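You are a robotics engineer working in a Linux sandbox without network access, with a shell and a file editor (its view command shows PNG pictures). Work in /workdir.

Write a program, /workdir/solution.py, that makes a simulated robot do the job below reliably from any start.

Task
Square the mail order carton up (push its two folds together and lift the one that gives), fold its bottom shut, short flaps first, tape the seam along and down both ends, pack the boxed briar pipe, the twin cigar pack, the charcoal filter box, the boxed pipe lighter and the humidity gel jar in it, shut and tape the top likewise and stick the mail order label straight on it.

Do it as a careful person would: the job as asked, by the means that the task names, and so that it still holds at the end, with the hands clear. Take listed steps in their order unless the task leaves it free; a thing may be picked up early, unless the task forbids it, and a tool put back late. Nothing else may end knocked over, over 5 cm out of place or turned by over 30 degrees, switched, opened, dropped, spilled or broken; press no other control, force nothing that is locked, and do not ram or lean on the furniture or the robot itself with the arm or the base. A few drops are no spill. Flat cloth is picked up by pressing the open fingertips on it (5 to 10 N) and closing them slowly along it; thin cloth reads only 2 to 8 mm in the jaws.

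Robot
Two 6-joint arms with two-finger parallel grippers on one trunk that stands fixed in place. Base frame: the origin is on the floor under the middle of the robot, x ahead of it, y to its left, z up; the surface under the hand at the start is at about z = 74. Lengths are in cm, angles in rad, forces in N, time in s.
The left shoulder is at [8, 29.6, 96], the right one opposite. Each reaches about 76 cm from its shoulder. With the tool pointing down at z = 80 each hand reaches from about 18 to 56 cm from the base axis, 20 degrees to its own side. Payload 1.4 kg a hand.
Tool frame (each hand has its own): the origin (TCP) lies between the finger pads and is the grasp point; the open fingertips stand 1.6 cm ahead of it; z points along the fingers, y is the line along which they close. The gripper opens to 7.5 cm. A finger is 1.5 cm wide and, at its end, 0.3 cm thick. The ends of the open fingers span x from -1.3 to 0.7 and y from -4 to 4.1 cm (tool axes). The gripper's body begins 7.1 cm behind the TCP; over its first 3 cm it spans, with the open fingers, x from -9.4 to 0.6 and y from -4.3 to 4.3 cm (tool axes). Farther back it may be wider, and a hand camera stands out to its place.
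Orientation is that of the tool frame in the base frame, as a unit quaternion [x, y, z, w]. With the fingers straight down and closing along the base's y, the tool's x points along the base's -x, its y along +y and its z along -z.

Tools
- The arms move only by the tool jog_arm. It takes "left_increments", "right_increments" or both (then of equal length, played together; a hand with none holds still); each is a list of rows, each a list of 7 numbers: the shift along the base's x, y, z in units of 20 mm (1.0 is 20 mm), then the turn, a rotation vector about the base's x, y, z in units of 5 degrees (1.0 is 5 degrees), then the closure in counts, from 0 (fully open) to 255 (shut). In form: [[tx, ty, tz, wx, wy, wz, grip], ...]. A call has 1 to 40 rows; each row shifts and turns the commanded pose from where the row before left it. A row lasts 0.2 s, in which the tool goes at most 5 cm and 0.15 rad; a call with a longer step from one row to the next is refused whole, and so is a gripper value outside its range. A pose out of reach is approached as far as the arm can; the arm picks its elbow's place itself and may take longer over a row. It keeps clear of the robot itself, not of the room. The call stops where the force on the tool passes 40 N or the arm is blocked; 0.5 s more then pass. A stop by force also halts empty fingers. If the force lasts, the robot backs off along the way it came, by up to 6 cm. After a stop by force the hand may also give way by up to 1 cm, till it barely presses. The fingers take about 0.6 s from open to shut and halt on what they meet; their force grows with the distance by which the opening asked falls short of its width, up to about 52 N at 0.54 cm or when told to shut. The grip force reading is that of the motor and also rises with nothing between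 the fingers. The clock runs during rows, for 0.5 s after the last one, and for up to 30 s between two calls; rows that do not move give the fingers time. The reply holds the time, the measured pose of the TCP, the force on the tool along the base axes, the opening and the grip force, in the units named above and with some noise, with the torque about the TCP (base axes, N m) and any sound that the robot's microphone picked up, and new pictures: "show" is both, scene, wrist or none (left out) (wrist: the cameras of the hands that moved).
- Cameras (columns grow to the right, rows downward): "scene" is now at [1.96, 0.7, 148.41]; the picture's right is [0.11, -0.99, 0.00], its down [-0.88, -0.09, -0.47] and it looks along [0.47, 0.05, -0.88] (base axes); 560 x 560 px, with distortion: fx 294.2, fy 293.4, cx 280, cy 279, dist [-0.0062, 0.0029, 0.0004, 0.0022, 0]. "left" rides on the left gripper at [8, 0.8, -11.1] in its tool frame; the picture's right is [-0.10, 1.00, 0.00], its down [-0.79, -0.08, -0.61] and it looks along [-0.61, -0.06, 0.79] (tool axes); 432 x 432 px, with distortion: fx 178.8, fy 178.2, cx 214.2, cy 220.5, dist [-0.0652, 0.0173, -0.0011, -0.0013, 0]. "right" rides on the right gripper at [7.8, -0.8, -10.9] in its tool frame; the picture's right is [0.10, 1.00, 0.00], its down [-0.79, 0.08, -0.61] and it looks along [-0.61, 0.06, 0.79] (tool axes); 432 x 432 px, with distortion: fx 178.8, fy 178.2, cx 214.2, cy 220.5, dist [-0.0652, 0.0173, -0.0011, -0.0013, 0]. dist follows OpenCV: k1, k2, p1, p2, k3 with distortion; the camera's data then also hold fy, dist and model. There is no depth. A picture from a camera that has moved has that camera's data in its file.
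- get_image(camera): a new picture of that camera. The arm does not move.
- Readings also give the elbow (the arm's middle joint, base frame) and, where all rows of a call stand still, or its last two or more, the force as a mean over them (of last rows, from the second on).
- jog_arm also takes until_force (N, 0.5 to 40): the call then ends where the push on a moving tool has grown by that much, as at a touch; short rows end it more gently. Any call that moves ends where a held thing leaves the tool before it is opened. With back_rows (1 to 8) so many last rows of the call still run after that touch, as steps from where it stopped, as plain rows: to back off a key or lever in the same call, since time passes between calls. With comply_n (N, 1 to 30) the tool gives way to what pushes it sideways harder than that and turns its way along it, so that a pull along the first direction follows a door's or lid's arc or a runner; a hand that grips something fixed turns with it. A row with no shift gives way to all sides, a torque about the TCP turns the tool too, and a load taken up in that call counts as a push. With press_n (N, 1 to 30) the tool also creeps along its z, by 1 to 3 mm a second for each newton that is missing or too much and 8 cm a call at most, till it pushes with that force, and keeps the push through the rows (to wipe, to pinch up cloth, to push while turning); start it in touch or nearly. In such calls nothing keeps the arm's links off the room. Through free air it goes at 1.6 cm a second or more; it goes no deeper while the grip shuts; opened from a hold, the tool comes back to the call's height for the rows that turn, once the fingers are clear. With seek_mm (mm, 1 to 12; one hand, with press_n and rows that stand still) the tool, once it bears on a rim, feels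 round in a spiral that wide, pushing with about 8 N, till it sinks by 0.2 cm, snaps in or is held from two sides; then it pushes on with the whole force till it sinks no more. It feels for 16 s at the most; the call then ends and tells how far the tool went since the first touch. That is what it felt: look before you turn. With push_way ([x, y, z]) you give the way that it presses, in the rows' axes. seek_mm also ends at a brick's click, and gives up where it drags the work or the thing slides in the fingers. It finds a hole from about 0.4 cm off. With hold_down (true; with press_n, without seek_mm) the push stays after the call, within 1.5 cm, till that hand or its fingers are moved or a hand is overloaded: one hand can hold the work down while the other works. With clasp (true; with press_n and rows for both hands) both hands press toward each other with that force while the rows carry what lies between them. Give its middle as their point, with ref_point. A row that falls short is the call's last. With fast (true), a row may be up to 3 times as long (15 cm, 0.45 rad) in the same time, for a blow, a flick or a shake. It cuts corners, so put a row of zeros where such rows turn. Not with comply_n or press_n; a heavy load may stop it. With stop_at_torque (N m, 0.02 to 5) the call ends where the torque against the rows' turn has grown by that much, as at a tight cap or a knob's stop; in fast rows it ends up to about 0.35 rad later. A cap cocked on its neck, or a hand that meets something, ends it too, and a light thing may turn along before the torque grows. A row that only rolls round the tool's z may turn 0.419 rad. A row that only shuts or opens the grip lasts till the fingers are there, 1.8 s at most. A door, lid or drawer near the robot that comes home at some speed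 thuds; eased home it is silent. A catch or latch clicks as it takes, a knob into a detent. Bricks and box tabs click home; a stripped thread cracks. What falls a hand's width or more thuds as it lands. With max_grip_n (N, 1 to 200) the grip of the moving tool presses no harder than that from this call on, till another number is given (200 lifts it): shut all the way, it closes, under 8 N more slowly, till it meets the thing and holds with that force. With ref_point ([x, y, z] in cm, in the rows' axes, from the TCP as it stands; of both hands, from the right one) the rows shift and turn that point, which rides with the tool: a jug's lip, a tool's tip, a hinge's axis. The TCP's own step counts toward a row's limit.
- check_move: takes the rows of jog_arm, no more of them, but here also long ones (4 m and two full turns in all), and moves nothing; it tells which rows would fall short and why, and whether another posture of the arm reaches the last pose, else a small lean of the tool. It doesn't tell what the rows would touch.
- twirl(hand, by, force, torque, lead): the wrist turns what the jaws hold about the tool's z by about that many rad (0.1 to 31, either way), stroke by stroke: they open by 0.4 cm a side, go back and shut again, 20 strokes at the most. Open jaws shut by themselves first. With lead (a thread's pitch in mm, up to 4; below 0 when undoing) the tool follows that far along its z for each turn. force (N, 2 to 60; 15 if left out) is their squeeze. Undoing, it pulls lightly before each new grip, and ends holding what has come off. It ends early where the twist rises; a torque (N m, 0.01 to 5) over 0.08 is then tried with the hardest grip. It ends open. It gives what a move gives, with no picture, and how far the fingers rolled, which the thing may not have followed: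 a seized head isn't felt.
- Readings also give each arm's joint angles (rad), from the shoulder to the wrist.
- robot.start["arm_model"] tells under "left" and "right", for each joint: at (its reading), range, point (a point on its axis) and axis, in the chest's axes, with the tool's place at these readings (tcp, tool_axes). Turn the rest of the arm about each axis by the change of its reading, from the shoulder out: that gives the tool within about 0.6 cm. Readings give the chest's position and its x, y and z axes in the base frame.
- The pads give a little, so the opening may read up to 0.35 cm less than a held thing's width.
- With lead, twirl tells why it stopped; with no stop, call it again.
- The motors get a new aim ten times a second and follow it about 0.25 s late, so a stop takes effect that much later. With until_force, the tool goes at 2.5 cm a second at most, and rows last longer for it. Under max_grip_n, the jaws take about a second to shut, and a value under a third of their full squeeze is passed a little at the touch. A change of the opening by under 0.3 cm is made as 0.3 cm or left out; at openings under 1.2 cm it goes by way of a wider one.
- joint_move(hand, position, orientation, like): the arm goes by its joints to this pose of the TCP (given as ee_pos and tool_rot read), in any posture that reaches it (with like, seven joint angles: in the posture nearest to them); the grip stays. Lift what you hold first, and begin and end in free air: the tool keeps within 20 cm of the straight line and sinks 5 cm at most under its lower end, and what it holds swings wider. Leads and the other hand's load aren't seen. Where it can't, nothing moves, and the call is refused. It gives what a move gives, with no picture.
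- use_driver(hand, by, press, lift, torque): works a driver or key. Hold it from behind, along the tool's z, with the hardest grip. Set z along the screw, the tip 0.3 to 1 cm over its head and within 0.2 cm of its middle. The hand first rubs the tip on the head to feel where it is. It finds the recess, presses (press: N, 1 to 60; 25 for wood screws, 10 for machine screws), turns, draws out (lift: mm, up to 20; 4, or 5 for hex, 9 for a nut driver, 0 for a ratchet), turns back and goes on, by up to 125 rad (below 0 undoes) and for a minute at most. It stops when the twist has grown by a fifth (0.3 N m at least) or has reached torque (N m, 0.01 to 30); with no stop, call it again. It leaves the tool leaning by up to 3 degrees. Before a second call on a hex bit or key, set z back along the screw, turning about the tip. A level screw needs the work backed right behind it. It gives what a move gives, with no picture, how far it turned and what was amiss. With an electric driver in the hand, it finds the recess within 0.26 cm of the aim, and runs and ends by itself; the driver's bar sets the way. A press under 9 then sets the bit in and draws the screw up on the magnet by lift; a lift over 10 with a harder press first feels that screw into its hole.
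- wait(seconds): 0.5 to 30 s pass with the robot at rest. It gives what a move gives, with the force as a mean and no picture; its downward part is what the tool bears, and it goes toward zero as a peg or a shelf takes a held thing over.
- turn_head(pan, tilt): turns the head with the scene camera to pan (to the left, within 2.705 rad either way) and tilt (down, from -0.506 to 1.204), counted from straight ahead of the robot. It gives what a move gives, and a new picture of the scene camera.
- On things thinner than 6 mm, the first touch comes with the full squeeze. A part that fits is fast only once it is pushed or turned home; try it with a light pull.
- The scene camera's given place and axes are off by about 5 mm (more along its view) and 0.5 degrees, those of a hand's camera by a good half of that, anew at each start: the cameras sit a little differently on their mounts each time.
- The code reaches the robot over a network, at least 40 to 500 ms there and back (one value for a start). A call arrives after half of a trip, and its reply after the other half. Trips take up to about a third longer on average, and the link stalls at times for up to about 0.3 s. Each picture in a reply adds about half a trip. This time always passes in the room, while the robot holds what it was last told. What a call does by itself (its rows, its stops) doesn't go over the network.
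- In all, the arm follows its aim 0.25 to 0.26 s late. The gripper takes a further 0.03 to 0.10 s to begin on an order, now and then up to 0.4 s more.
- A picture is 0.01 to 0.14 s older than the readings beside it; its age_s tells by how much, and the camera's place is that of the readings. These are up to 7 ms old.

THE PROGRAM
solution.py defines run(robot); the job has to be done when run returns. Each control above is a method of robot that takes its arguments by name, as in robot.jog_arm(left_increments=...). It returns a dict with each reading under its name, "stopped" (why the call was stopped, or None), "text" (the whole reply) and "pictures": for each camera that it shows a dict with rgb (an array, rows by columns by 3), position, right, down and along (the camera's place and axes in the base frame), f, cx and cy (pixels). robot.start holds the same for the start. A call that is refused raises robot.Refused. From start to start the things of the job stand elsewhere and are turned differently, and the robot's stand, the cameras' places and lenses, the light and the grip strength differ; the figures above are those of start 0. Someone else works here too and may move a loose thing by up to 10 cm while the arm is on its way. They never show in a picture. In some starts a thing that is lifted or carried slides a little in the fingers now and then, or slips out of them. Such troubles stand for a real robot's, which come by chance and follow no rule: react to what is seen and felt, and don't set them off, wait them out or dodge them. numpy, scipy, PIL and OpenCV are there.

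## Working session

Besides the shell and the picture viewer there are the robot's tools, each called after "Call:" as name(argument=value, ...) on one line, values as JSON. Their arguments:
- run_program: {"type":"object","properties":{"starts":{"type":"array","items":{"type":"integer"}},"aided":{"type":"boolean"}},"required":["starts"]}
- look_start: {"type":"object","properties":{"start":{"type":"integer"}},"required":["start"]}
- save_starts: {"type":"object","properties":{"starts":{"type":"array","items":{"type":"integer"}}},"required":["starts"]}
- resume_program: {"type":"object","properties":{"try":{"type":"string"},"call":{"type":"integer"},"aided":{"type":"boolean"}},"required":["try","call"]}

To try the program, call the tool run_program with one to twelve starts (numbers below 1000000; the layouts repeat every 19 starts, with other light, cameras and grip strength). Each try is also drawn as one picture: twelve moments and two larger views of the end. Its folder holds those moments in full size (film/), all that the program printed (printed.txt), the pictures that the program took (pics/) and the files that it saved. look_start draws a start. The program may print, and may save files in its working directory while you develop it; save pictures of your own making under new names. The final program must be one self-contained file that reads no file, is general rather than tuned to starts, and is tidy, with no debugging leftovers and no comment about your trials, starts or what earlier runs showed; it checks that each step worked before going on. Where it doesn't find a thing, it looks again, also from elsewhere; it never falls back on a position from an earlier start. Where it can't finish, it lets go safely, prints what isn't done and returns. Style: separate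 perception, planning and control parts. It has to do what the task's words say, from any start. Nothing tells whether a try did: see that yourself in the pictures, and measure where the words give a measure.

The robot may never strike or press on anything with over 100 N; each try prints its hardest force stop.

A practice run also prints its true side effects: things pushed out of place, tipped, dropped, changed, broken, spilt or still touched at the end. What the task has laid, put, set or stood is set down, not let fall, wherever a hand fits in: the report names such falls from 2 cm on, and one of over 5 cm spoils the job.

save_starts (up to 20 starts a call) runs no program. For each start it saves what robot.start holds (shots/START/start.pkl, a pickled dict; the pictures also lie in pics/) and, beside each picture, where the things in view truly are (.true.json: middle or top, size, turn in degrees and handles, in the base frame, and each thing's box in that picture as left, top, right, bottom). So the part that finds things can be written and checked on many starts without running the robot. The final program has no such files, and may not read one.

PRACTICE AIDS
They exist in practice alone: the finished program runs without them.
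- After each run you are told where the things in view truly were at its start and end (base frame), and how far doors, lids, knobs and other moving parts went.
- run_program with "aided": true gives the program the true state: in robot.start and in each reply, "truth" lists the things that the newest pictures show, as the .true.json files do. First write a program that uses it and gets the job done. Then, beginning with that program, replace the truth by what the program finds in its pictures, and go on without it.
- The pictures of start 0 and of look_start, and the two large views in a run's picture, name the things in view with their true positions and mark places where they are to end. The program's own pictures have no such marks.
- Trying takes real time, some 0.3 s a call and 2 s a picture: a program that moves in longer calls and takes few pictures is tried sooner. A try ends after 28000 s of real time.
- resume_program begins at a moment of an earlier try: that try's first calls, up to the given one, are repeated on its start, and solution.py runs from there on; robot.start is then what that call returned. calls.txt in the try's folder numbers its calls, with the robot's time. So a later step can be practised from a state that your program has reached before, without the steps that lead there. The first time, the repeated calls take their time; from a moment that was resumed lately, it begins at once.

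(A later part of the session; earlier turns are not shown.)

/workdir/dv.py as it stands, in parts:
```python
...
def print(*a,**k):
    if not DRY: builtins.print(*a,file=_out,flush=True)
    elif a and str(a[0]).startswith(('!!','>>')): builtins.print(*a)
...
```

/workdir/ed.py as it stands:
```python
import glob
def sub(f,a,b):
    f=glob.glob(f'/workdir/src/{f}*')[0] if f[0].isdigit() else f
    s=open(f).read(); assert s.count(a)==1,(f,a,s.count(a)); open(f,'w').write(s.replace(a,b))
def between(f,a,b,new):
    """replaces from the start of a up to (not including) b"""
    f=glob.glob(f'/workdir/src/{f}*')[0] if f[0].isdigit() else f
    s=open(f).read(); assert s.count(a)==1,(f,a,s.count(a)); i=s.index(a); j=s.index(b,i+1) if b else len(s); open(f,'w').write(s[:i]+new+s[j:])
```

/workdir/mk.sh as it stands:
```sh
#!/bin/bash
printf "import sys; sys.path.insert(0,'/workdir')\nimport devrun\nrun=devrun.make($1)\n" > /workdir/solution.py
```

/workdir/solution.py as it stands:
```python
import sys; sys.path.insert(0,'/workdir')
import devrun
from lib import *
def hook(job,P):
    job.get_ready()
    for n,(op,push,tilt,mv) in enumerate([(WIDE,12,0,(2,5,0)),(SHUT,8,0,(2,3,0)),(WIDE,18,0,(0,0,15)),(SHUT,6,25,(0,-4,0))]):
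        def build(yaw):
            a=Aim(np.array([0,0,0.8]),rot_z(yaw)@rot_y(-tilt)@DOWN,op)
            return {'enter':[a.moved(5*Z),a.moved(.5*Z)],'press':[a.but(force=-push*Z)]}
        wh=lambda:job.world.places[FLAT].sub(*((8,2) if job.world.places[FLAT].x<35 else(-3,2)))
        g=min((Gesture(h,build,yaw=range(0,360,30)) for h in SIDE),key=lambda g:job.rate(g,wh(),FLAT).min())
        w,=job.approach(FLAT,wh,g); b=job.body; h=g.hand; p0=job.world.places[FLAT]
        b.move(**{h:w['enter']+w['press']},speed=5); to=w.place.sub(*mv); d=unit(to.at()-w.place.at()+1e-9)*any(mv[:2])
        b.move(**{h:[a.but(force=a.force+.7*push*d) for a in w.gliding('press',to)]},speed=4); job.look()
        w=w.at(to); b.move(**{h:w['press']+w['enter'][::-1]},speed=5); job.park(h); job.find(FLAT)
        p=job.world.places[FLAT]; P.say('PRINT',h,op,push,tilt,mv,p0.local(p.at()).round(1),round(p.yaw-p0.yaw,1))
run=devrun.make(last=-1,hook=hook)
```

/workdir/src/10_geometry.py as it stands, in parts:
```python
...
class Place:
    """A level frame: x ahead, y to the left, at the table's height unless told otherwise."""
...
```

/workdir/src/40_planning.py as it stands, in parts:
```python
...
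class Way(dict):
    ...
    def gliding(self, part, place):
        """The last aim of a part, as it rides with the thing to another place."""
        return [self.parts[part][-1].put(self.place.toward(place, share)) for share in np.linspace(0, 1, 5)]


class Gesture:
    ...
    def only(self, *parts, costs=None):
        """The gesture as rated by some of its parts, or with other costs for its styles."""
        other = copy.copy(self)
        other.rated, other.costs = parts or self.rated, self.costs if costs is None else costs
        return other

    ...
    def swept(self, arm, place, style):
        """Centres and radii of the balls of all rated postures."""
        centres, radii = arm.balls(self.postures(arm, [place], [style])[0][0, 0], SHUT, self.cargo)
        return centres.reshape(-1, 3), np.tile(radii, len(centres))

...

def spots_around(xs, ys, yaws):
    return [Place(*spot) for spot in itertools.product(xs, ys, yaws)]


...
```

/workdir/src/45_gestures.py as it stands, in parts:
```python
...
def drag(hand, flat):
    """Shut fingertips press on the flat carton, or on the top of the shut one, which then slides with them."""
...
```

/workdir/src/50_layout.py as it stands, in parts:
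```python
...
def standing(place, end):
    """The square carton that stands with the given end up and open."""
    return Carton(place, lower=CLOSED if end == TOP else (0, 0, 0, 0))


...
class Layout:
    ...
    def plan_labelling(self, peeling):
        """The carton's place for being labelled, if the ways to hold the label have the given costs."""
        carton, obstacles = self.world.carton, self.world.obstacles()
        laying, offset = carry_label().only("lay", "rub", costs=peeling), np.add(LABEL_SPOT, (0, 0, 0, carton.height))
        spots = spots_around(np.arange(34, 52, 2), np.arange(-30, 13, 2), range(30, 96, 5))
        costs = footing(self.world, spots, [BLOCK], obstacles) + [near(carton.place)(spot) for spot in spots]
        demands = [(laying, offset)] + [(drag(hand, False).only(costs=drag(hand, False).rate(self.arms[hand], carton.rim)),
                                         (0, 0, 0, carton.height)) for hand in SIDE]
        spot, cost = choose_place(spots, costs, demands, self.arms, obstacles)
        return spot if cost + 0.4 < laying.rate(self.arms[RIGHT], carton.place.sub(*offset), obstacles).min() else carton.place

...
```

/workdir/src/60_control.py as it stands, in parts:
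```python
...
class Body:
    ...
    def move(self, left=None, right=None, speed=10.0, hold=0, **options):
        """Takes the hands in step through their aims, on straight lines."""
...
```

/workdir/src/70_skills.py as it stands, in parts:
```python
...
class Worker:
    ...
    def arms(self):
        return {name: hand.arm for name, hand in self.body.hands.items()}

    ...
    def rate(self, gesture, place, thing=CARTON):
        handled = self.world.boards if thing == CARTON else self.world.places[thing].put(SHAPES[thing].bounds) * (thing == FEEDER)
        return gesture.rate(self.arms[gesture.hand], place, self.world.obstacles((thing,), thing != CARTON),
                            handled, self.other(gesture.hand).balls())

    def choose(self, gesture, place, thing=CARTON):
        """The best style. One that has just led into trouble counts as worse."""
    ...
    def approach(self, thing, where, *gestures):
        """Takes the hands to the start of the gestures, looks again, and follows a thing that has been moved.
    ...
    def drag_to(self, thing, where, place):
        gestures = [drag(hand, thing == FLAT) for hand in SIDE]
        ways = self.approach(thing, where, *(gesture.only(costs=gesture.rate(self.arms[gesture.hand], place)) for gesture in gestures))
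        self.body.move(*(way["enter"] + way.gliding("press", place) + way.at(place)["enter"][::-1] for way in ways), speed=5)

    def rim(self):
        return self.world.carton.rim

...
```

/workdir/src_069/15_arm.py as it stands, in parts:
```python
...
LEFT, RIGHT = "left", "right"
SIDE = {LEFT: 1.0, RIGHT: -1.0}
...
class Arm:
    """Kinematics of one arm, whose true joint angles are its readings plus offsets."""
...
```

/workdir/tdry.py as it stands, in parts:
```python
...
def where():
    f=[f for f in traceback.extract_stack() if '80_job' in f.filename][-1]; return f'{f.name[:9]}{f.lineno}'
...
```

```bash
cd /workdir && cat src/60_control.py && cat tdry.py && cat devrun.py
```

```text
# ======================================================================================
# Control
# ======================================================================================

ROW_TIME, ROW_SHIFT, ROW_TURN, ROWS_PER_CALL = 0.2, 4.6, 0.14, 40
FRICTION_LAG = np.radians([0.2, 0.47, 0.36, 0.26, 0.45, 0.3])
SAG = np.radians([0.0, 0.15, -0.24, 0.08, -0.04, 0.09])
HARDEST_GRIP = 200
SLIPPED = re.compile(r"row (?P<row>\d+) \((?P<hand>left|right) hand\): the held thing left")
FELL_SHORT = re.compile(r"(?P<hand>left|right) hand out of reach.*?row (?P<row>\d+).*?short by (?P<by>[\d.]+) cm")


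class Trouble(Exception):
    """A step did not work."""


def expect(condition, trouble):
    if not condition:
        raise Trouble(trouble)


@dataclass
class Cargo:
    """What a hand carries, in tool axes."""
    boxes: list = ()
    weight: float = 0.0
    centre: np.ndarray = field(default_factory=ZERO.copy)

    @classmethod
    def of(cls, boxes, aim, weight, centre):
        return cls([(box - aim.tcp) @ aim.axes for box in boxes], weight, (centre - aim.tcp) @ aim.axes)

    @property
    def balls(self):
        return np.pad(filled(self.boxes, 2.5), ((0, 0), (0, 1))) if self.boxes else ()


class Hand:
    """One soft arm: it pushes by being told to go beyond where it is meant to be."""

    def __init__(self, name, reply):
        self.name, self.arm, self.cargo = name, Arm(name), Cargo()
        self.read(reply)
        self.aim = Aim(ZERO, DOWN, self.width)
        self.give_in()

    def read(self, reply):
        self.readings = np.array(reply[self.name + "_joint angles"], float)[[0, 1, 3, 4, 5, 6]]
        self.width = reply[self.name + "_grip_width"]
        self.read_pose = (np.array(reply[self.name + "_ee_pos"], float),
                          Rotation.from_quat(reply[self.name + "_tool_rot"]).as_matrix())

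    def give_in(self):
        """Takes the measured pose as the aim, as the robot does after a stop."""
        self.aim, self.wanted = self.pose(), self.joints
        self.told, self.told_pose = self.readings, self.read_pose
        self.lag = self.trim = np.zeros(6)

    def recalibrate(self, arm):
        self.wanted = self.wanted + arm.offsets - self.arm.offsets
        self.arm = arm
        self.aim = self.pose(self.wanted)

    @property
    def joints(self):
        return self.readings + self.arm.offsets

    def pose(self, joints=None):
        tcp, axes, _, _ = self.arm.chain(self.joints if joints is None else joints)
        return Aim(tcp + axes @ self.aim.ref, axes, self.aim.opening, ref=self.aim.ref)

    @property
    def miss(self):
        return self.pose().point - self.aim.point

    def balls(self, loaded=True):
        return self.arm.balls(self.joints, self.width, self.cargo.balls if loaded else ())

    def held_boxes(self):
        pose = self.pose()
        return [pose.tcp + box @ pose.axes.T for box in self.cargo.boxes]

    def order(self, joints, aim):
        """The joint readings to ask for, so that the arm gets to `joints` and pushes as aimed."""
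        tcp, axes, _, _ = self.arm.chain(joints)
        strain = self.arm.strain(joints, aim.point, aim.force, aim.moment)
        strain = strain + self.arm.strain(joints, tcp + axes @ self.cargo.centre, self.cargo.weight * Z)
        self.lag = np.clip(self.lag + 2 * (joints - self.wanted), -FRICTION_LAG, FRICTION_LAG)
        self.trim = self.trim * np.exp(-3 * np.abs(joints - self.wanted).max())
        self.wanted, self.aim = joints, aim
        order = joints + strain + self.lag + SAG + self.trim - self.arm.offsets
        return np.clip(order, JOINT_LOW - 0.02, JOINT_HIGH + 0.02)

    def trail(self, order, count):
        return np.linspace(self.told, order, count + 1)

    def rows_needed(self, order):
        tcps, axes, _, _ = Arm(self.name).chain(self.trail(order, 8))
        shifts, turns = norm(np.diff(tcps, axis=0)), norm(to_rotvec(axes[1:] @ axes[:-1].swapaxes(1, 2)))
        return int(8 * max(shifts.max() / ROW_SHIFT, turns.max() / ROW_TURN)) + 1

    def tell(self, order):
        self.told, self.told_pose = order, Arm(self.name).chain(order)[:2]

    def row(self, order):
        tcp, axes = self.told_pose
        self.tell(order)
        shift, turned = self.told_pose[0] - tcp, np.degrees(to_rotvec(self.told_pose[1] @ axes.T))
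        return [*(shift / 2).tolist(), *(turned / 5).tolist(), int(round(255 * (1 - np.clip(self.aim.opening / WIDE, 0, 1))))]

    def halt(self, before, order, short):
        """Notes that the rows have ended `short` cm before an order."""
        length = norm(np.subtract(*Arm(self.name).chain(np.array([before, order]))[0]))
        self.tell(order + (before - order) * min(short / (length + 1e-6), 1))


class Body:
    """Moves the two arms and takes pictures."""

    def __init__(self, robot):
        self.robot = robot
        self.hands = {name: Hand(name, robot.start) for name in SIDE}
        self.left, self.right = self.hands[LEFT], self.hands[RIGHT]
        self.heard = ""

    def play(self, steps, **options):
        """Sends steps, each {hand: (joints, aim)}, as rows.

        It goes on where a mere flap has left the fingers, or where a row has fallen a little short.
        """
        hands = {name: self.hands[name] for name in steps[0]}
        rows, trails, owners = {name: [] for name in hands}, {name: [hand.told] for name, hand in hands.items()}, [0]
        for k, step in enumerate(steps):
            orders = {name: hand.order(*step[name]) for name, hand in hands.items()}
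            count = max(hand.rows_needed(orders[name]) for name, hand in hands.items())
            owners += [k] * count
            for name, hand in hands.items():
                trails[name] += list(hand.trail(orders[name], count)[1:])
                rows[name] += [hand.row(order) for order in trails[name][-count:]]
        still = {name: (hand.wanted, hand.aim) for name, hand in self.hands.items()}
        for first in range(0, len(owners) - 1, ROWS_PER_CALL):
            increments = {name + "_increments": rows[name][first:first + ROWS_PER_CALL] for name in hands}
            try:
                reply = self.take(self.robot.jog_arm(**increments, **options))
            except self.robot.Refused as refusal:
                for name, hand in hands.items():
                    hand.tell(trails[name][first])
                raise Trouble(f"a move was refused: {refusal}") from refusal
            slip, short = SLIPPED.search(reply["stopped"] or ""), FELL_SHORT.search(reply["text"])
            if slip and not self.hands[slip["hand"]].cargo.weight:
                return self.play([{**still, **step} for step in steps[owners[first + int(slip["row"])]:]], **options)
            expect(not reply["stopped"], reply["stopped"])
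            if short:
                row = first + int(short["row"])
                for name, hand in hands.items():
                    hand.halt(*trails[name][row - 1:row + 1], float(short["by"]) * (name == short["hand"]))
                expect(float(short["by"]) < 3, f"the {short['hand']} arm is hemmed in")
                return self.play(steps[owners[row] + 1:], **options) if owners[row] < owners[-1] else None

    def take(self, reply):
        self.heard += reply.get("heard") or ""
        for hand in self.hands.values():
            hand.read(reply)
            if reply["stopped"]:
                hand.give_in()
        return reply

    def move(self, left=None, right=None, speed=10.0, hold=0, **options):
        """Takes the hands in step through their aims, on straight lines."""
        ways = {name: way if isinstance(way, list) else [way] for name, way in ((LEFT, left), (RIGHT, right)) if way}
        starts = {name: self.hands[name].aim for name in ways}
        steps = []
        for k in range(max(map(len, ways.values()))):
            ends = {name: way[min(k, len(way) - 1)] for name, way in ways.items()}
            time = max(starts[name].time_to(ends[name], speed) for name in ways)
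            for part in np.linspace(0, 1, int(time / ROW_TIME) + 2)[1:]:
                aims = {name: starts[name].toward(ends[name], part) for name in ways}
                steps.append({name: (self.hands[name].arm.reach(aim), aim) for name, aim in aims.items()})
            starts = ends
        self.play(steps + steps[-1:] * hold, **options)

    def swing(self, routes, opening=None, pace=1.0):
        """Takes hands through postures, {hand: [joints]}, on straight lines of their joints."""
        paths = {name: np.array([self.hands[name].wanted, *route]) for name, route in routes.items()}
        lengths = {name: np.cumsum(np.r_[0, np.abs(np.diff(path, axis=0)).max(1) + 1e-6]) for name, path in paths.items()}
        count = int(max(length[-1] for length in lengths.values()) / (0.09 * pace)) + 1
        steps = []
        for part in np.cumsum(np.r_[0.25, 0.6, np.ones(count), 0.6, 0.25]) / (count + 1.7):
            step = {}
            for name, path in paths.items():
                joints = np.array([np.interp(part * lengths[name][-1], lengths[name], angles) for angles in path.T])
                aim = self.hands[name].pose(joints)
                step[name] = joints, aim if opening is None else aim.but(opening=opening)
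            steps.append(step)
        self.play(steps)

    def relax(self):
        """Takes all push off the hands, where they are."""
        for hand in self.hands.values():
            hand.aim, hand.wanted = hand.pose(), hand.joints
        self.move(self.left.aim, self.right.aim, hold=3)

    def settle(self, *names):
        """Takes out what friction has left between the aims and the measured poses."""
        for name in names:
            hand = self.hands[name]
            hand.trim = hand.trim + np.clip(hand.wanted - hand.joints, -0.015, 0.015)
        self.move(**{name: self.hands[name].aim for name in names})

    def grip(self, name, opening=SHUT, force=HARDEST_GRIP):
        """Shuts or opens the fingers and gives their opening."""
        self.move(**{name: self.hands[name].aim.but(opening=opening)}, hold=4, max_grip_n=force)
        return self.hands[name].width

    def turn_head(self, pan, tilt):
        self.robot.turn_head(pan=pan, tilt=tilt)

    def picture(self, camera):
        """A view in which all that the robot itself covers is marked as hidden."""
        view = View(self.robot.get_image(camera=camera)["pictures"][camera])
        for hand in self.hands.values():
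            centres, radii = hand.balls(loaded=False)
            view = view.without_balls(centres, 1.15 * radii + 0.7)
        return view.without([PLATE], 3) if camera == "scene" else view


"""offline dry run: perfect robot, no perception"""
import lib,sys,time,traceback
from tplan import *
from multiprocessing import Pool
lib.expect=lambda c,t:None
lib.HOPELESS=1e9; lib.fit_label=lib.shows_tape=lib.shows_label=lib.shows_inside=lambda *a:None
class FB(Body):
    def __init__(s):
        r={}
        for h in SIDE:
            q=HOME[h]; p,R,_,_=Arm(h).chain(q); r.update({h+'_joint angles':np.insert(q,2,0),h+'_grip_width':7.5,h+'_ee_pos':p,h+'_tool_rot':Rotation.from_matrix(R).as_quat()})
        super().__init__(type('R',(),{'start':r})); s.n=0; s.o=[]
    def play(s,steps,**k):
        s.n+=len(steps); miss=0; gap=99; og=99; obs=s.job.world.obstacles(but=(FLAT,GUN,*GOODS))
        for st in steps:
            for h,(q,a) in st.items():
                H=s.hands[h]; H.wanted=H.readings=q; H.aim=a; H.width=a.opening; miss=max(miss,norm(H.miss))
            a,b=s.left.balls(),s.right.balls(); g=ball_gaps(a[0],b)-a[1]; who=g.argmin() if g.min()<gap else who; gap=min(gap,g.min()); og=min(og,*((gaps(c,obs)-r).min() for c,r in(a,b)))
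        w=where()
        if miss>.3: s.o.append(f'{w}:miss{miss:.1f}')
        if gap<.3: s.o.append(f'{w}:arms{gap:.1f}#{who}')
        if og<.3 and 'peel' not in w: s.o.append(f'{w}:obs{og:.1f}')
def where():
    f=[f for f in traceback.extract_stack() if '80_job' in f.filename][-1]; return f'{f.name[:9]}{f.lineno}'
class DJ(Job):
    def __init__(s,k): s.body=FB(); s.body.job=s; s.world=world(k); s.world.confirm=lambda *a:True; s.layout=s.gun_rest=s.label_style=None; s.chosen,s.doubts={},collections.Counter(); s.used=set(); s.carried,s.pinched,s.guesses={},{},[]
    def look(s,*a): return [None]*(1+len(a))
    def slide(s,p): s.body.o.append("slide(%.0f,%.0f,%.0f)"%tuple(p)); Job.slide(s,p)
    def stick_label(s): s.body.o.append(str(list(carry_label().styles[s.label_style].values()))); Job.stick_label(s)
    def fold_left_flap(s,e): e==TOP and s.lies_inside(JAR); Job.fold_left_flap(s,e)
    def find(s,*a): pass
    def sight(s,*a): pass
    def finger_span(s): return 0
    def get_ready(s): pass
    def see_carton(s,*a,**k): return True
    def draw_nearer(s,n):
        g,fr=s.layout.plan_rake(n); Job.draw_nearer(s,n); s.world.places[n]=Place(*fr.at(-5)[:2],s.world.places[n].yaw); s.body.o.append('rake')
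    def mount_edge(s,w): s.body.move(right=w['first edge']+w['landing'])
    def tape(s,end): s.end=end; Job.tape(s,end)
    def hold_shut(s):
        s.note(place=s.world.carton.place.sub(yaw=-2)); p=Job.hold_shut(s); s.note(place=s.layout.taping[s.end]); return p
    def shift(s,n,g,p): s.body.o.append(n[0]+g.hand[0].upper()); Job.shift(s,n,g,p)
    def choose(s,g,p,t=CARTON):
        c=s.rate(g,p,t)
        if c.min()>LIM: s.body.o.append(f'{where()}{g.hand[0]}={c.min():.1f}')
        return c.argmin()
    def go(s,n,goal,opening=None):
        try: Job.go(s,n,goal,opening)
        except Trouble: s.body.o.append(f'{where()}:NOROUTE{n[0]}'); s.body.swing({n:[goal]},opening)
LIM=float(sys.argv[2]) if len(sys.argv)>2 else 1.2
def one(k):
    j=DJ(k); t=time.time()
    quick=len(sys.argv)>3
    for i,F in enumerate(j.steps().values()):
        if quick and i==1: j.lay_out(); [j.world.places.pop(n) for n in GOODS]
        elif not(quick and 6<=i<=10): [f() for f in F]
    print(k,f'{time.time()-t:.0f}s',*('(%.0f,%.0f,%.0f)'%tuple(p) for L in[j.layout] for p in(L.opening,L.setting[BOTTOM],L.folding[BOTTOM],L.taping[BOTTOM],L.lying,L.setting[TOP],L.folding[TOP],L.taping[TOP])),' '.join(j.body.o),flush=True)
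if __name__=='__main__':
    with Pool(2) as P: P.map(one,eval(sys.argv[1]),1)
"""dev wrapper: logs calls, checkpoints stages"""
import lib,traceback,time,os
from lib import *
SH={'left wall':'W','right wall':'W','left bottom flap':'lb','right bottom flap':'rb','front bottom flap':'nb','back bottom flap':'fb','left top flap':'lt','right top flap':'rt','back top flap':'nt','front top flap':'ft'}
TN={**NAMES,GUN:'red tape gun',FEEDER:'label'}
v=lambda a:'('+','.join('%.1f'%x for x in a)+')'
def where():
    S=traceback.extract_stack(); a=[f for f in S if '80_job' in f.filename and f.name!='push_against_hold'][-1:]+[f for f in S if '70_sk' in f.filename][-1:]
    return '/'.join(f'{f.name[:10]}{f.lineno}' for f in a)
class Proxy:
    def __init__(s,robot,show): s.r=robot; s.start=robot.start; s.Refused=robot.Refused; s.n=0; s.out=open('out.txt','w',buffering=1); s.T=tru(robot.start); s.ang={}; s.show=show; s.log=[]; s.stage=0
    def say(s,*a): print(s.n,*a,file=s.out)
    def __getattr__(s,name):
        def call(**k):
            w=where()
            if name=='jog_arm' and s.stage in s.show and not any(x in w for x in('/go','get_r')): k['show']='scene'
            rep=getattr(s.r,name)(**k); s.n+=1; T=tru(rep); s.T=T; s.log.append((s.n,w,{**{a:b for a,b in rep.items() if a not in('pictures','text')},'cams':list(rep.get('pictures') or ())}))
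            rep.pop('truth',0); return rep
        return call
    def angles(s):
        o=''
        for n,k in SH.items():
            if n in s.T and abs(s.T[n]['now']-s.ang.get(k,0))>2.5: s.ang[k]=s.T[n]['now']; o+=f' {k}{s.ang[k]:.0f}'
        return o
def carton_err(c,T):
    M=np.array([b.mean(0) for b in c.solids[::3]]); E=[M[norm(M-t['centre']).argmin()]-t['centre'] for n,t in T.items() if n.endswith('wall') or n=='carton']
    return v(np.mean(E,0))+'%.1f'%norm(np.array(E)).max() if E else '?'
def peer(job,P):
    for h,sd in SIDE.items():
        def build(az,el,roll):
            eye=rot_z(sd*az)@rot_x(sd*el)@(0,sd*20,0); cam=frame(np.array([-.61,-.06*sd,.79]),np.array([-.1*sd,1,0]))
            return {'enter':[Aim(eye+(0,sd*12.5,-4),frame(-eye,np.cross(-eye,Z))@rot_z(roll)@cam.T,WIDE,ref=np.array([8,.8*sd,-11.]))]}
        g=Gesture(h,build,az=(0,20,-20,40,55),el=(35,48,58),roll=range(0,360,20)); c=g.rate(job.arms[h],job.rim(),job.world.obstacles(carton=True))
        if c.min()<1.5:
            with contextlib.suppress(Trouble): job.travel(h,g.way(c.argmin(),job.rim())['enter'][0]); job.sight(h); P.say('PEER',h); job.park(h)
def make(last=99,show=(),resume=None,hook=None,once=()):
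    def run(robot):
        P=Proxy(robot,show); states=[]; take=Body.take
        def take2(b,rep):
            was={h:(H.aim,H.wanted.copy(),H.readings,H.width) for h,H in b.hands.items()}
            try: return take(b,rep)
            finally:
                o=''
                for h,H in b.hands.items():
                    a,_,q,wd=was[h]
                    if np.abs(q-H.readings).max()>.01 or abs(wd-H.width)>.1: o+=f' {h[0].upper()}{v(H.pose().point-a.point)}'+(f'w{H.width:.2f}' if abs(wd-H.width)>.1 else '')
                w=where(); ang=P.angles(); hd=(rep.get('heard') or '').replace('rip, ','r')+''.join(re.findall(r'out of reach.*?\((.*?)\)',rep['text']))
                if '/go' not in w and 'get_r' not in w or ang or hd or rep['stopped']: P.say(w+o+ang,hd,rep['stopped'] or '')
        Body.take=take2
        def state(): return pickle.dumps({**{k:x for k,x in job.__dict__.items() if k not in('body','layout')},'hands':job.body.hands})
        fc=World.follow_carton
        def fc2(w,views,*a,**k):
            states.append((P.n,'carton',len(views),a,state())); e=carton_err(w.carton,P.T); r=fc(w,views,*a,**k); c=w.carton
            P.say('  SEE',int(r),v(c.place),'s%.0f'%c.shear+'L'*c.lying,np.int32(c.upper),'err',e,'>',carton_err(c,P.T)); return r
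        World.follow_carton=fc2
        def err(w,n):
            if TN.get(n) not in P.T or n not in w.places: return 0,''
            t=P.T[TN[n]]; p=w.places[n]; e=[p.x-t['centre'][0],p.y-t['centre'][1],0 if n==JAR else wrap(p.yaw-t['yaw'],90)]; return max(abs(e[0]),abs(e[1]),abs(e[2])/7),n[:3]+v(e)
        cf=World.confirm
        def cf2(w,views,n):
            states.append((P.n,'confirm',len(views),(n,),state())); r=cf(w,views,n); P.say('  CONFIRM',n,int(r),v(w.places[n]),err(w,n)[1]); return r
        World.confirm=cf2
        sv=World.survey
        def sv2(w,sc,names):
            states.append((P.n,'survey',1,(list(names),),state())); r=sv(w,sc,names); bad=[e for m,e in(err(w,n) for n in names) if m>.5]
            if r or bad and w.errors['scene'].any(): P.say('  SURVEY missing',r,*bad)
            return r
        World.survey=sv2
        ch=Worker.choose
        def ch2(j,g,p,*a):
            c=j.rate(g,p,*a); P.say('  plan',where().split('/')[0],g.hand[0],'%.1f'%c.min(),*g.styles[c.argmin()].values()); return ch(j,g,p,*a)
        Worker.choose=ch2
        lib.print=lambda *a:P.say('PRINT',*a)
        first=0
        if resume:
            first=resume[1]; n,d,hands=pickle.load(open(glob.glob(f'/workdir/runs/{resume[0]}/ck{first}_*.pkl')[0],'rb')); P.n=n
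            job=Job.__new__(Job); job.__dict__.update(d); b=job.body=Body.__new__(Body); b.robot,b.hands,b.left,b.right,b.heard=P,hands,hands[LEFT],hands[RIGHT],''
        else: job=Job(P)
        try:
            if hook: hook(job,P)
            for k,(name,step) in list(enumerate(job.steps().items()))[first:last+2]:
                pickle.dump((P.n,{a:b for a,b in job.__dict__.items() if a!='body'},job.body.hands),open(f'ck{k}_{P.n}.pkl','wb'))
                if k>last: break
                P.stage=k; P.say('=====',k,name); [job.attempt(f) if k not in once else f() for f in step]
                if k==1: L=job.layout; P.say('layout',*(v(p) for p in(L.opening,L.setting[BOTTOM],L.folding[BOTTOM],L.taping[BOTTOM],L.lying,L.setting[TOP],L.folding[TOP],L.taping[TOP])))
            P.say('END ok')
            if last>=14: peer(job,P)
        except Trouble as e: P.say('END TROUBLE',e); P.get_image(camera='scene'); P.say(P.angles())
        except Exception: P.say('END ERROR',traceback.format_exc()[-900:])
        pickle.dump((P.log,states),open('log.pkl','wb'))
    return run
```

```bash
cd /workdir && export OMP_NUM_THREADS=1 && cat > e.py <<'E'
from ed import *
sub('50',"np.arange(-30, 13, 2), range(30, 96, 5))","np.arange(-30, 13, 2), range(30, 106, 5))")
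E
python3 e.py && time python3 tdry.py '[17,3,13,16]' 1.2
```

```text
3 41s (40,10,10) (38,-12,0) (36,-14,10) (42,-10,58) (44,-4,30) (34,2,15) (40,-12,15) (48,-6,61) fL lL cL tR slide(42,-10,60) [0, 30, 0] tR
17 62s (48,-4,-30) (34,-12,5) (34,-12,15) (42,-8,58) (38,-6,30) (34,0,-5) (34,-24,0) (48,-4,61) lL gL fL cL pR pL roll_tape284:obs0.2 slide(42,-8,100) slide256:arms-0.5#2 slide259:arms0.2#2 peel_labe373r=1.7 [12, 38, 180]
13 40s (44,8,-5) (34,-14,0) (34,-14,10) (42,-10,58) (40,-4,30) (34,2,15) (40,-12,15) (46,-10,55) cL pL peel_labe373r=1.4 [38, 38, 0]
16 49s (50,-2,-5) (36,-14,0) (38,-14,10) (42,-14,52) (44,-6,20) (38,4,-5) (40,-16,10) (48,-6,61) gL lL cL pL fL lL pack351l=1.2 fL slide(44,-6,60) [12, 30, 0]
real	1m51.914s
user	3m8.132s
sys	0m3.643s
```

```bash
cd /workdir && export OMP_NUM_THREADS=1 && cat > e.py <<'E'
from ed import *
between('70',"    def drag_to(","    def rim(",'''    def drag_to(self, thing, where, place):
        left, right = (drag(hand, thing == FLAT) for hand in SIDE)
        left = left.only(costs=left.rate(self.arms[LEFT], place))
        left_at_end = left.swept(self.arms[LEFT], place, self.choose(left, where(), thing))
        ways = self.approach(thing, where, left, right.only(costs=right.rate(self.arms[RIGHT], place, other=left_at_end)))
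        self.body.move(*(way["enter"] + way.gliding("press", place) + way.at(place)["enter"][::-1] for way in ways), speed=5)

''')
E
cat ed.py; python3 e.py && grep -n "def drag_to" -A10 src/70_skills.py && time python3 tdry.py '[17,12,0,1]' 1.2
```

```text
import glob
def sub(f,a,b):
    f=glob.glob(f'/workdir/src/{f}*')[0] if f[0].isdigit() else f
    s=open(f).read(); assert s.count(a)==1,(f,a,s.count(a)); open(f,'w').write(s.replace(a,b))
def between(f,a,b,new):
    """replaces from the start of a up to (not including) b"""
    f=glob.glob(f'/workdir/src/{f}*')[0] if f[0].isdigit() else f
    s=open(f).read(); assert s.count(a)==1,(f,a,s.count(a)); i=s.index(a); j=s.index(b,i+1) if b else len(s); open(f,'w').write(s[:i]+new+s[j:])
180:    def drag_to(self, thing, where, place):
181-        left, right = (drag(hand, thing == FLAT) for hand in SIDE)
182-        left = left.only(costs=left.rate(self.arms[LEFT], place))
183-        left_at_end = left.swept(self.arms[LEFT], place, self.choose(left, where(), thing))
184-        ways = self.approach(thing, where, left, right.only(costs=right.rate(self.arms[RIGHT], place, other=left_at_end)))
185-        self.body.move(*(way["enter"] + way.gliding("press", place) + way.at(place)["enter"][::-1] for way in ways), speed=5)
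186-
187-    def rim(self):
188-        return self.world.carton.rim
189-
190-    def pinch(self, gesture):
12 46s (46,0,-10) (34,-10,5) (34,-10,15) (42,-10,58) (42,-6,30) (34,0,20) (40,-12,15) (42,-16,40) fL cL pL lL roll_tape284:obs-0.4 roll_tape284:obs0.0 peel_labe373r=1.3 [12, 38, 0]
17 67s (48,-4,-30) (34,-12,5) (34,-12,15) (42,-8,58) (38,-6,30) (34,0,-5) (34,-24,0) (48,-4,61) lL gL fL cL pR pL roll_tape284:obs0.2 slide(42,-8,100) slide256r=2.8 slide256:arms-0.5#2 slide259:arms0.2#2 peel_labe373r=1.7 [12, 38, 180]
0 46s (42,4,0) (34,-14,0) (34,-14,10) (40,-18,46) (42,-4,30) (34,0,20) (40,-12,15) (44,-16,43) fL lL pL tR peel_labe373r=1.2 [25, 30, 0]
1 42s (50,-4,-5) (34,-16,-5) (36,-16,10) (42,-10,58) (40,-4,30) (34,0,15) (40,-16,10) (46,-12,49) gL fL cL pL fL fL roll_tape284:obs-0.1 peel_labe373r=1.3 [12, 30, 0]
real	1m49.529s
user	3m15.154s
sys	0m4.248s
```

```bash
cd /workdir && export OMP_NUM_THREADS=1 && cat > t.py <<'E'
from tplan import *
arms={h:Arm(h) for h in SIDE}
a=standing(Place(48,-4,61),TOP).rim
for b in [(42,-8,100),(46,-8,100),(46,-14,90),(44,-12,95)]:
    b=standing(Place(*b),TOP).rim
    L,R=(drag(h,False) for h in SIDE)
    cl=L.only(costs=L.rate(arms[LEFT],b)).rate(arms[LEFT],a); cr=R.only(costs=R.rate(arms[RIGHT],b)).rate(arms[RIGHT],a)
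    out=[]
    for i in np.argsort(cl)[:12]:
        c=R.only(costs=R.rate(arms[RIGHT],b,other=L.swept(arms[LEFT],b,i))).rate(arms[RIGHT],a,other=L.swept(arms[LEFT],a,i))
        out.append((round(cl[i]+c.min(),2),round(cl[i],2),list(L.styles[i].values()),list(R.styles[c.argmin()].values())))
    print(b.x,b.y,b.yaw,out[0],sorted(out)[:2])
E
python3 t.py; sed -n 1,60p src/15_arm.py | grep -n "def hand_balls" -A22
```

```text
42.0 -8.0 100.0 (np.float64(2.76), np.float64(0.09), [0, 9, 0, -80], [-4, 6, 20, -40]) [(np.float64(0.24), np.float64(0.09), [4, 6, 0, -40], [-4, 6, 20, -40]), (np.float64(0.33), np.float64(0.18), [4, 9, 0, -40], [-4, 6, 20, -40])]
46.0 -8.0 100.0 (np.float64(3.04), np.float64(0.06), [4, 9, 0, -40], [-4, 6, 20, -80]) [(np.float64(3.04), np.float64(0.06), [4, 9, 0, -40], [-4, 6, 20, -80]), (np.float64(3.1), np.float64(0.09), [4, 6, 0, -40], [-4, 6, 20, -80])]
46.0 -14.0 90.0 (np.float64(0.26), np.float64(0.06), [4, 9, 0, -40], [-4, 6, 20, -40]) [(np.float64(0.26), np.float64(0.06), [4, 9, 0, -40], [-4, 6, 20, -40]), (np.float64(0.44), np.float64(0.24), [4, 6, 0, -40], [-4, 6, 20, -40])]
44.0 -12.0 95.0 (np.float64(0.87), np.float64(0.05), [0, 9, 0, -40], [-4, 6, 20, -40]) [(np.float64(0.21), np.float64(0.06), [4, 9, 0, -40], [-4, 6, 20, -40]), (np.float64(0.24), np.float64(0.09), [4, 6, 0, -40], [-4, 6, 20, -40])]
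```

```bash
cd /workdir && export OMP_NUM_THREADS=1 && cat > e.py <<'E'
from ed import *
between('70',"    def drag_to(","    def rim(",'''    def drag_to(self, thing, where, place):
        ways = self.approach(thing, where, *side_by_side(*(drag(hand, thing == FLAT) for hand in SIDE), self.arms, (where(), place)))
        self.body.move(*(way["enter"] + way.gliding("press", place) + way.at(place)["enter"][::-1] for way in ways), speed=5)

''')
sub('40','''def spots_around(''','''def side_by_side(left, right, arms, places):
    """A gesture of each hand, at the costs of doing both together at all of the places."""
    def partner(style):
        gesture = right
        for place in places:
            gesture = gesture.only(costs=gesture.rate(arms[RIGHT], place, other=left.swept(arms[LEFT], place, style)))
        return gesture

    for place in places:
        left = left.only(costs=left.rate(arms[LEFT], place))
    costs = np.full(len(left.costs), np.inf)
    for style in np.argsort(left.costs)[:16]:
        costs[style] = left.costs[style] + partner(style).costs.min()
    return left.only(costs=costs), partner(costs.argmin())


def spots_around(''')
E
python3 e.py && time python3 tdry.py '[17,3,2,4,5,6,7,8]' 1.2 | cut -d' ' -f1,2,11-
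```

```text
3 44s fL lL cL tR slide(42,-10,60) [0, 30, 0] tR
17 62s lL gL fL cL pR pL roll_tape284:obs0.2 slide(42,-8,100) peel_labe373r=1.7 [12, 38, 180]
2 41s gL cL fL pL fold_left208r=1.2 push_flap191l=1.6 tR pack351l=1.2 [38, 30, 0] tR
4 51s cL pL fL roll_tape284:obs-0.0 peel_labe373r=1.4 [12, 38, 0]
5 40s gL fL cL pL tR peel_labe373r=1.3 [25, 30, 0] tR
6 51s lL gL fL rake rake pL draw_near85r=4.4 rake cR stage73r=1.5 cL fL tR pack351l=1.4 [38, 30, 0] tR
7 54s gL fL cL pL lL tR [38, 30, 0] tR
8 46s gL rake pL fR fL tR pack351l=1.3 fL [38, 30, 0] tR
real	3m30.992s
user	6m18.634s
sys	0m7.058s
```

```bash
cd /workdir && ./mk.sh "last=14,show=()" && cat solution.py && cp -r src src_072
```

```text
import sys; sys.path.insert(0,'/workdir')
import devrun
run=devrun.make(last=14,show=())
```

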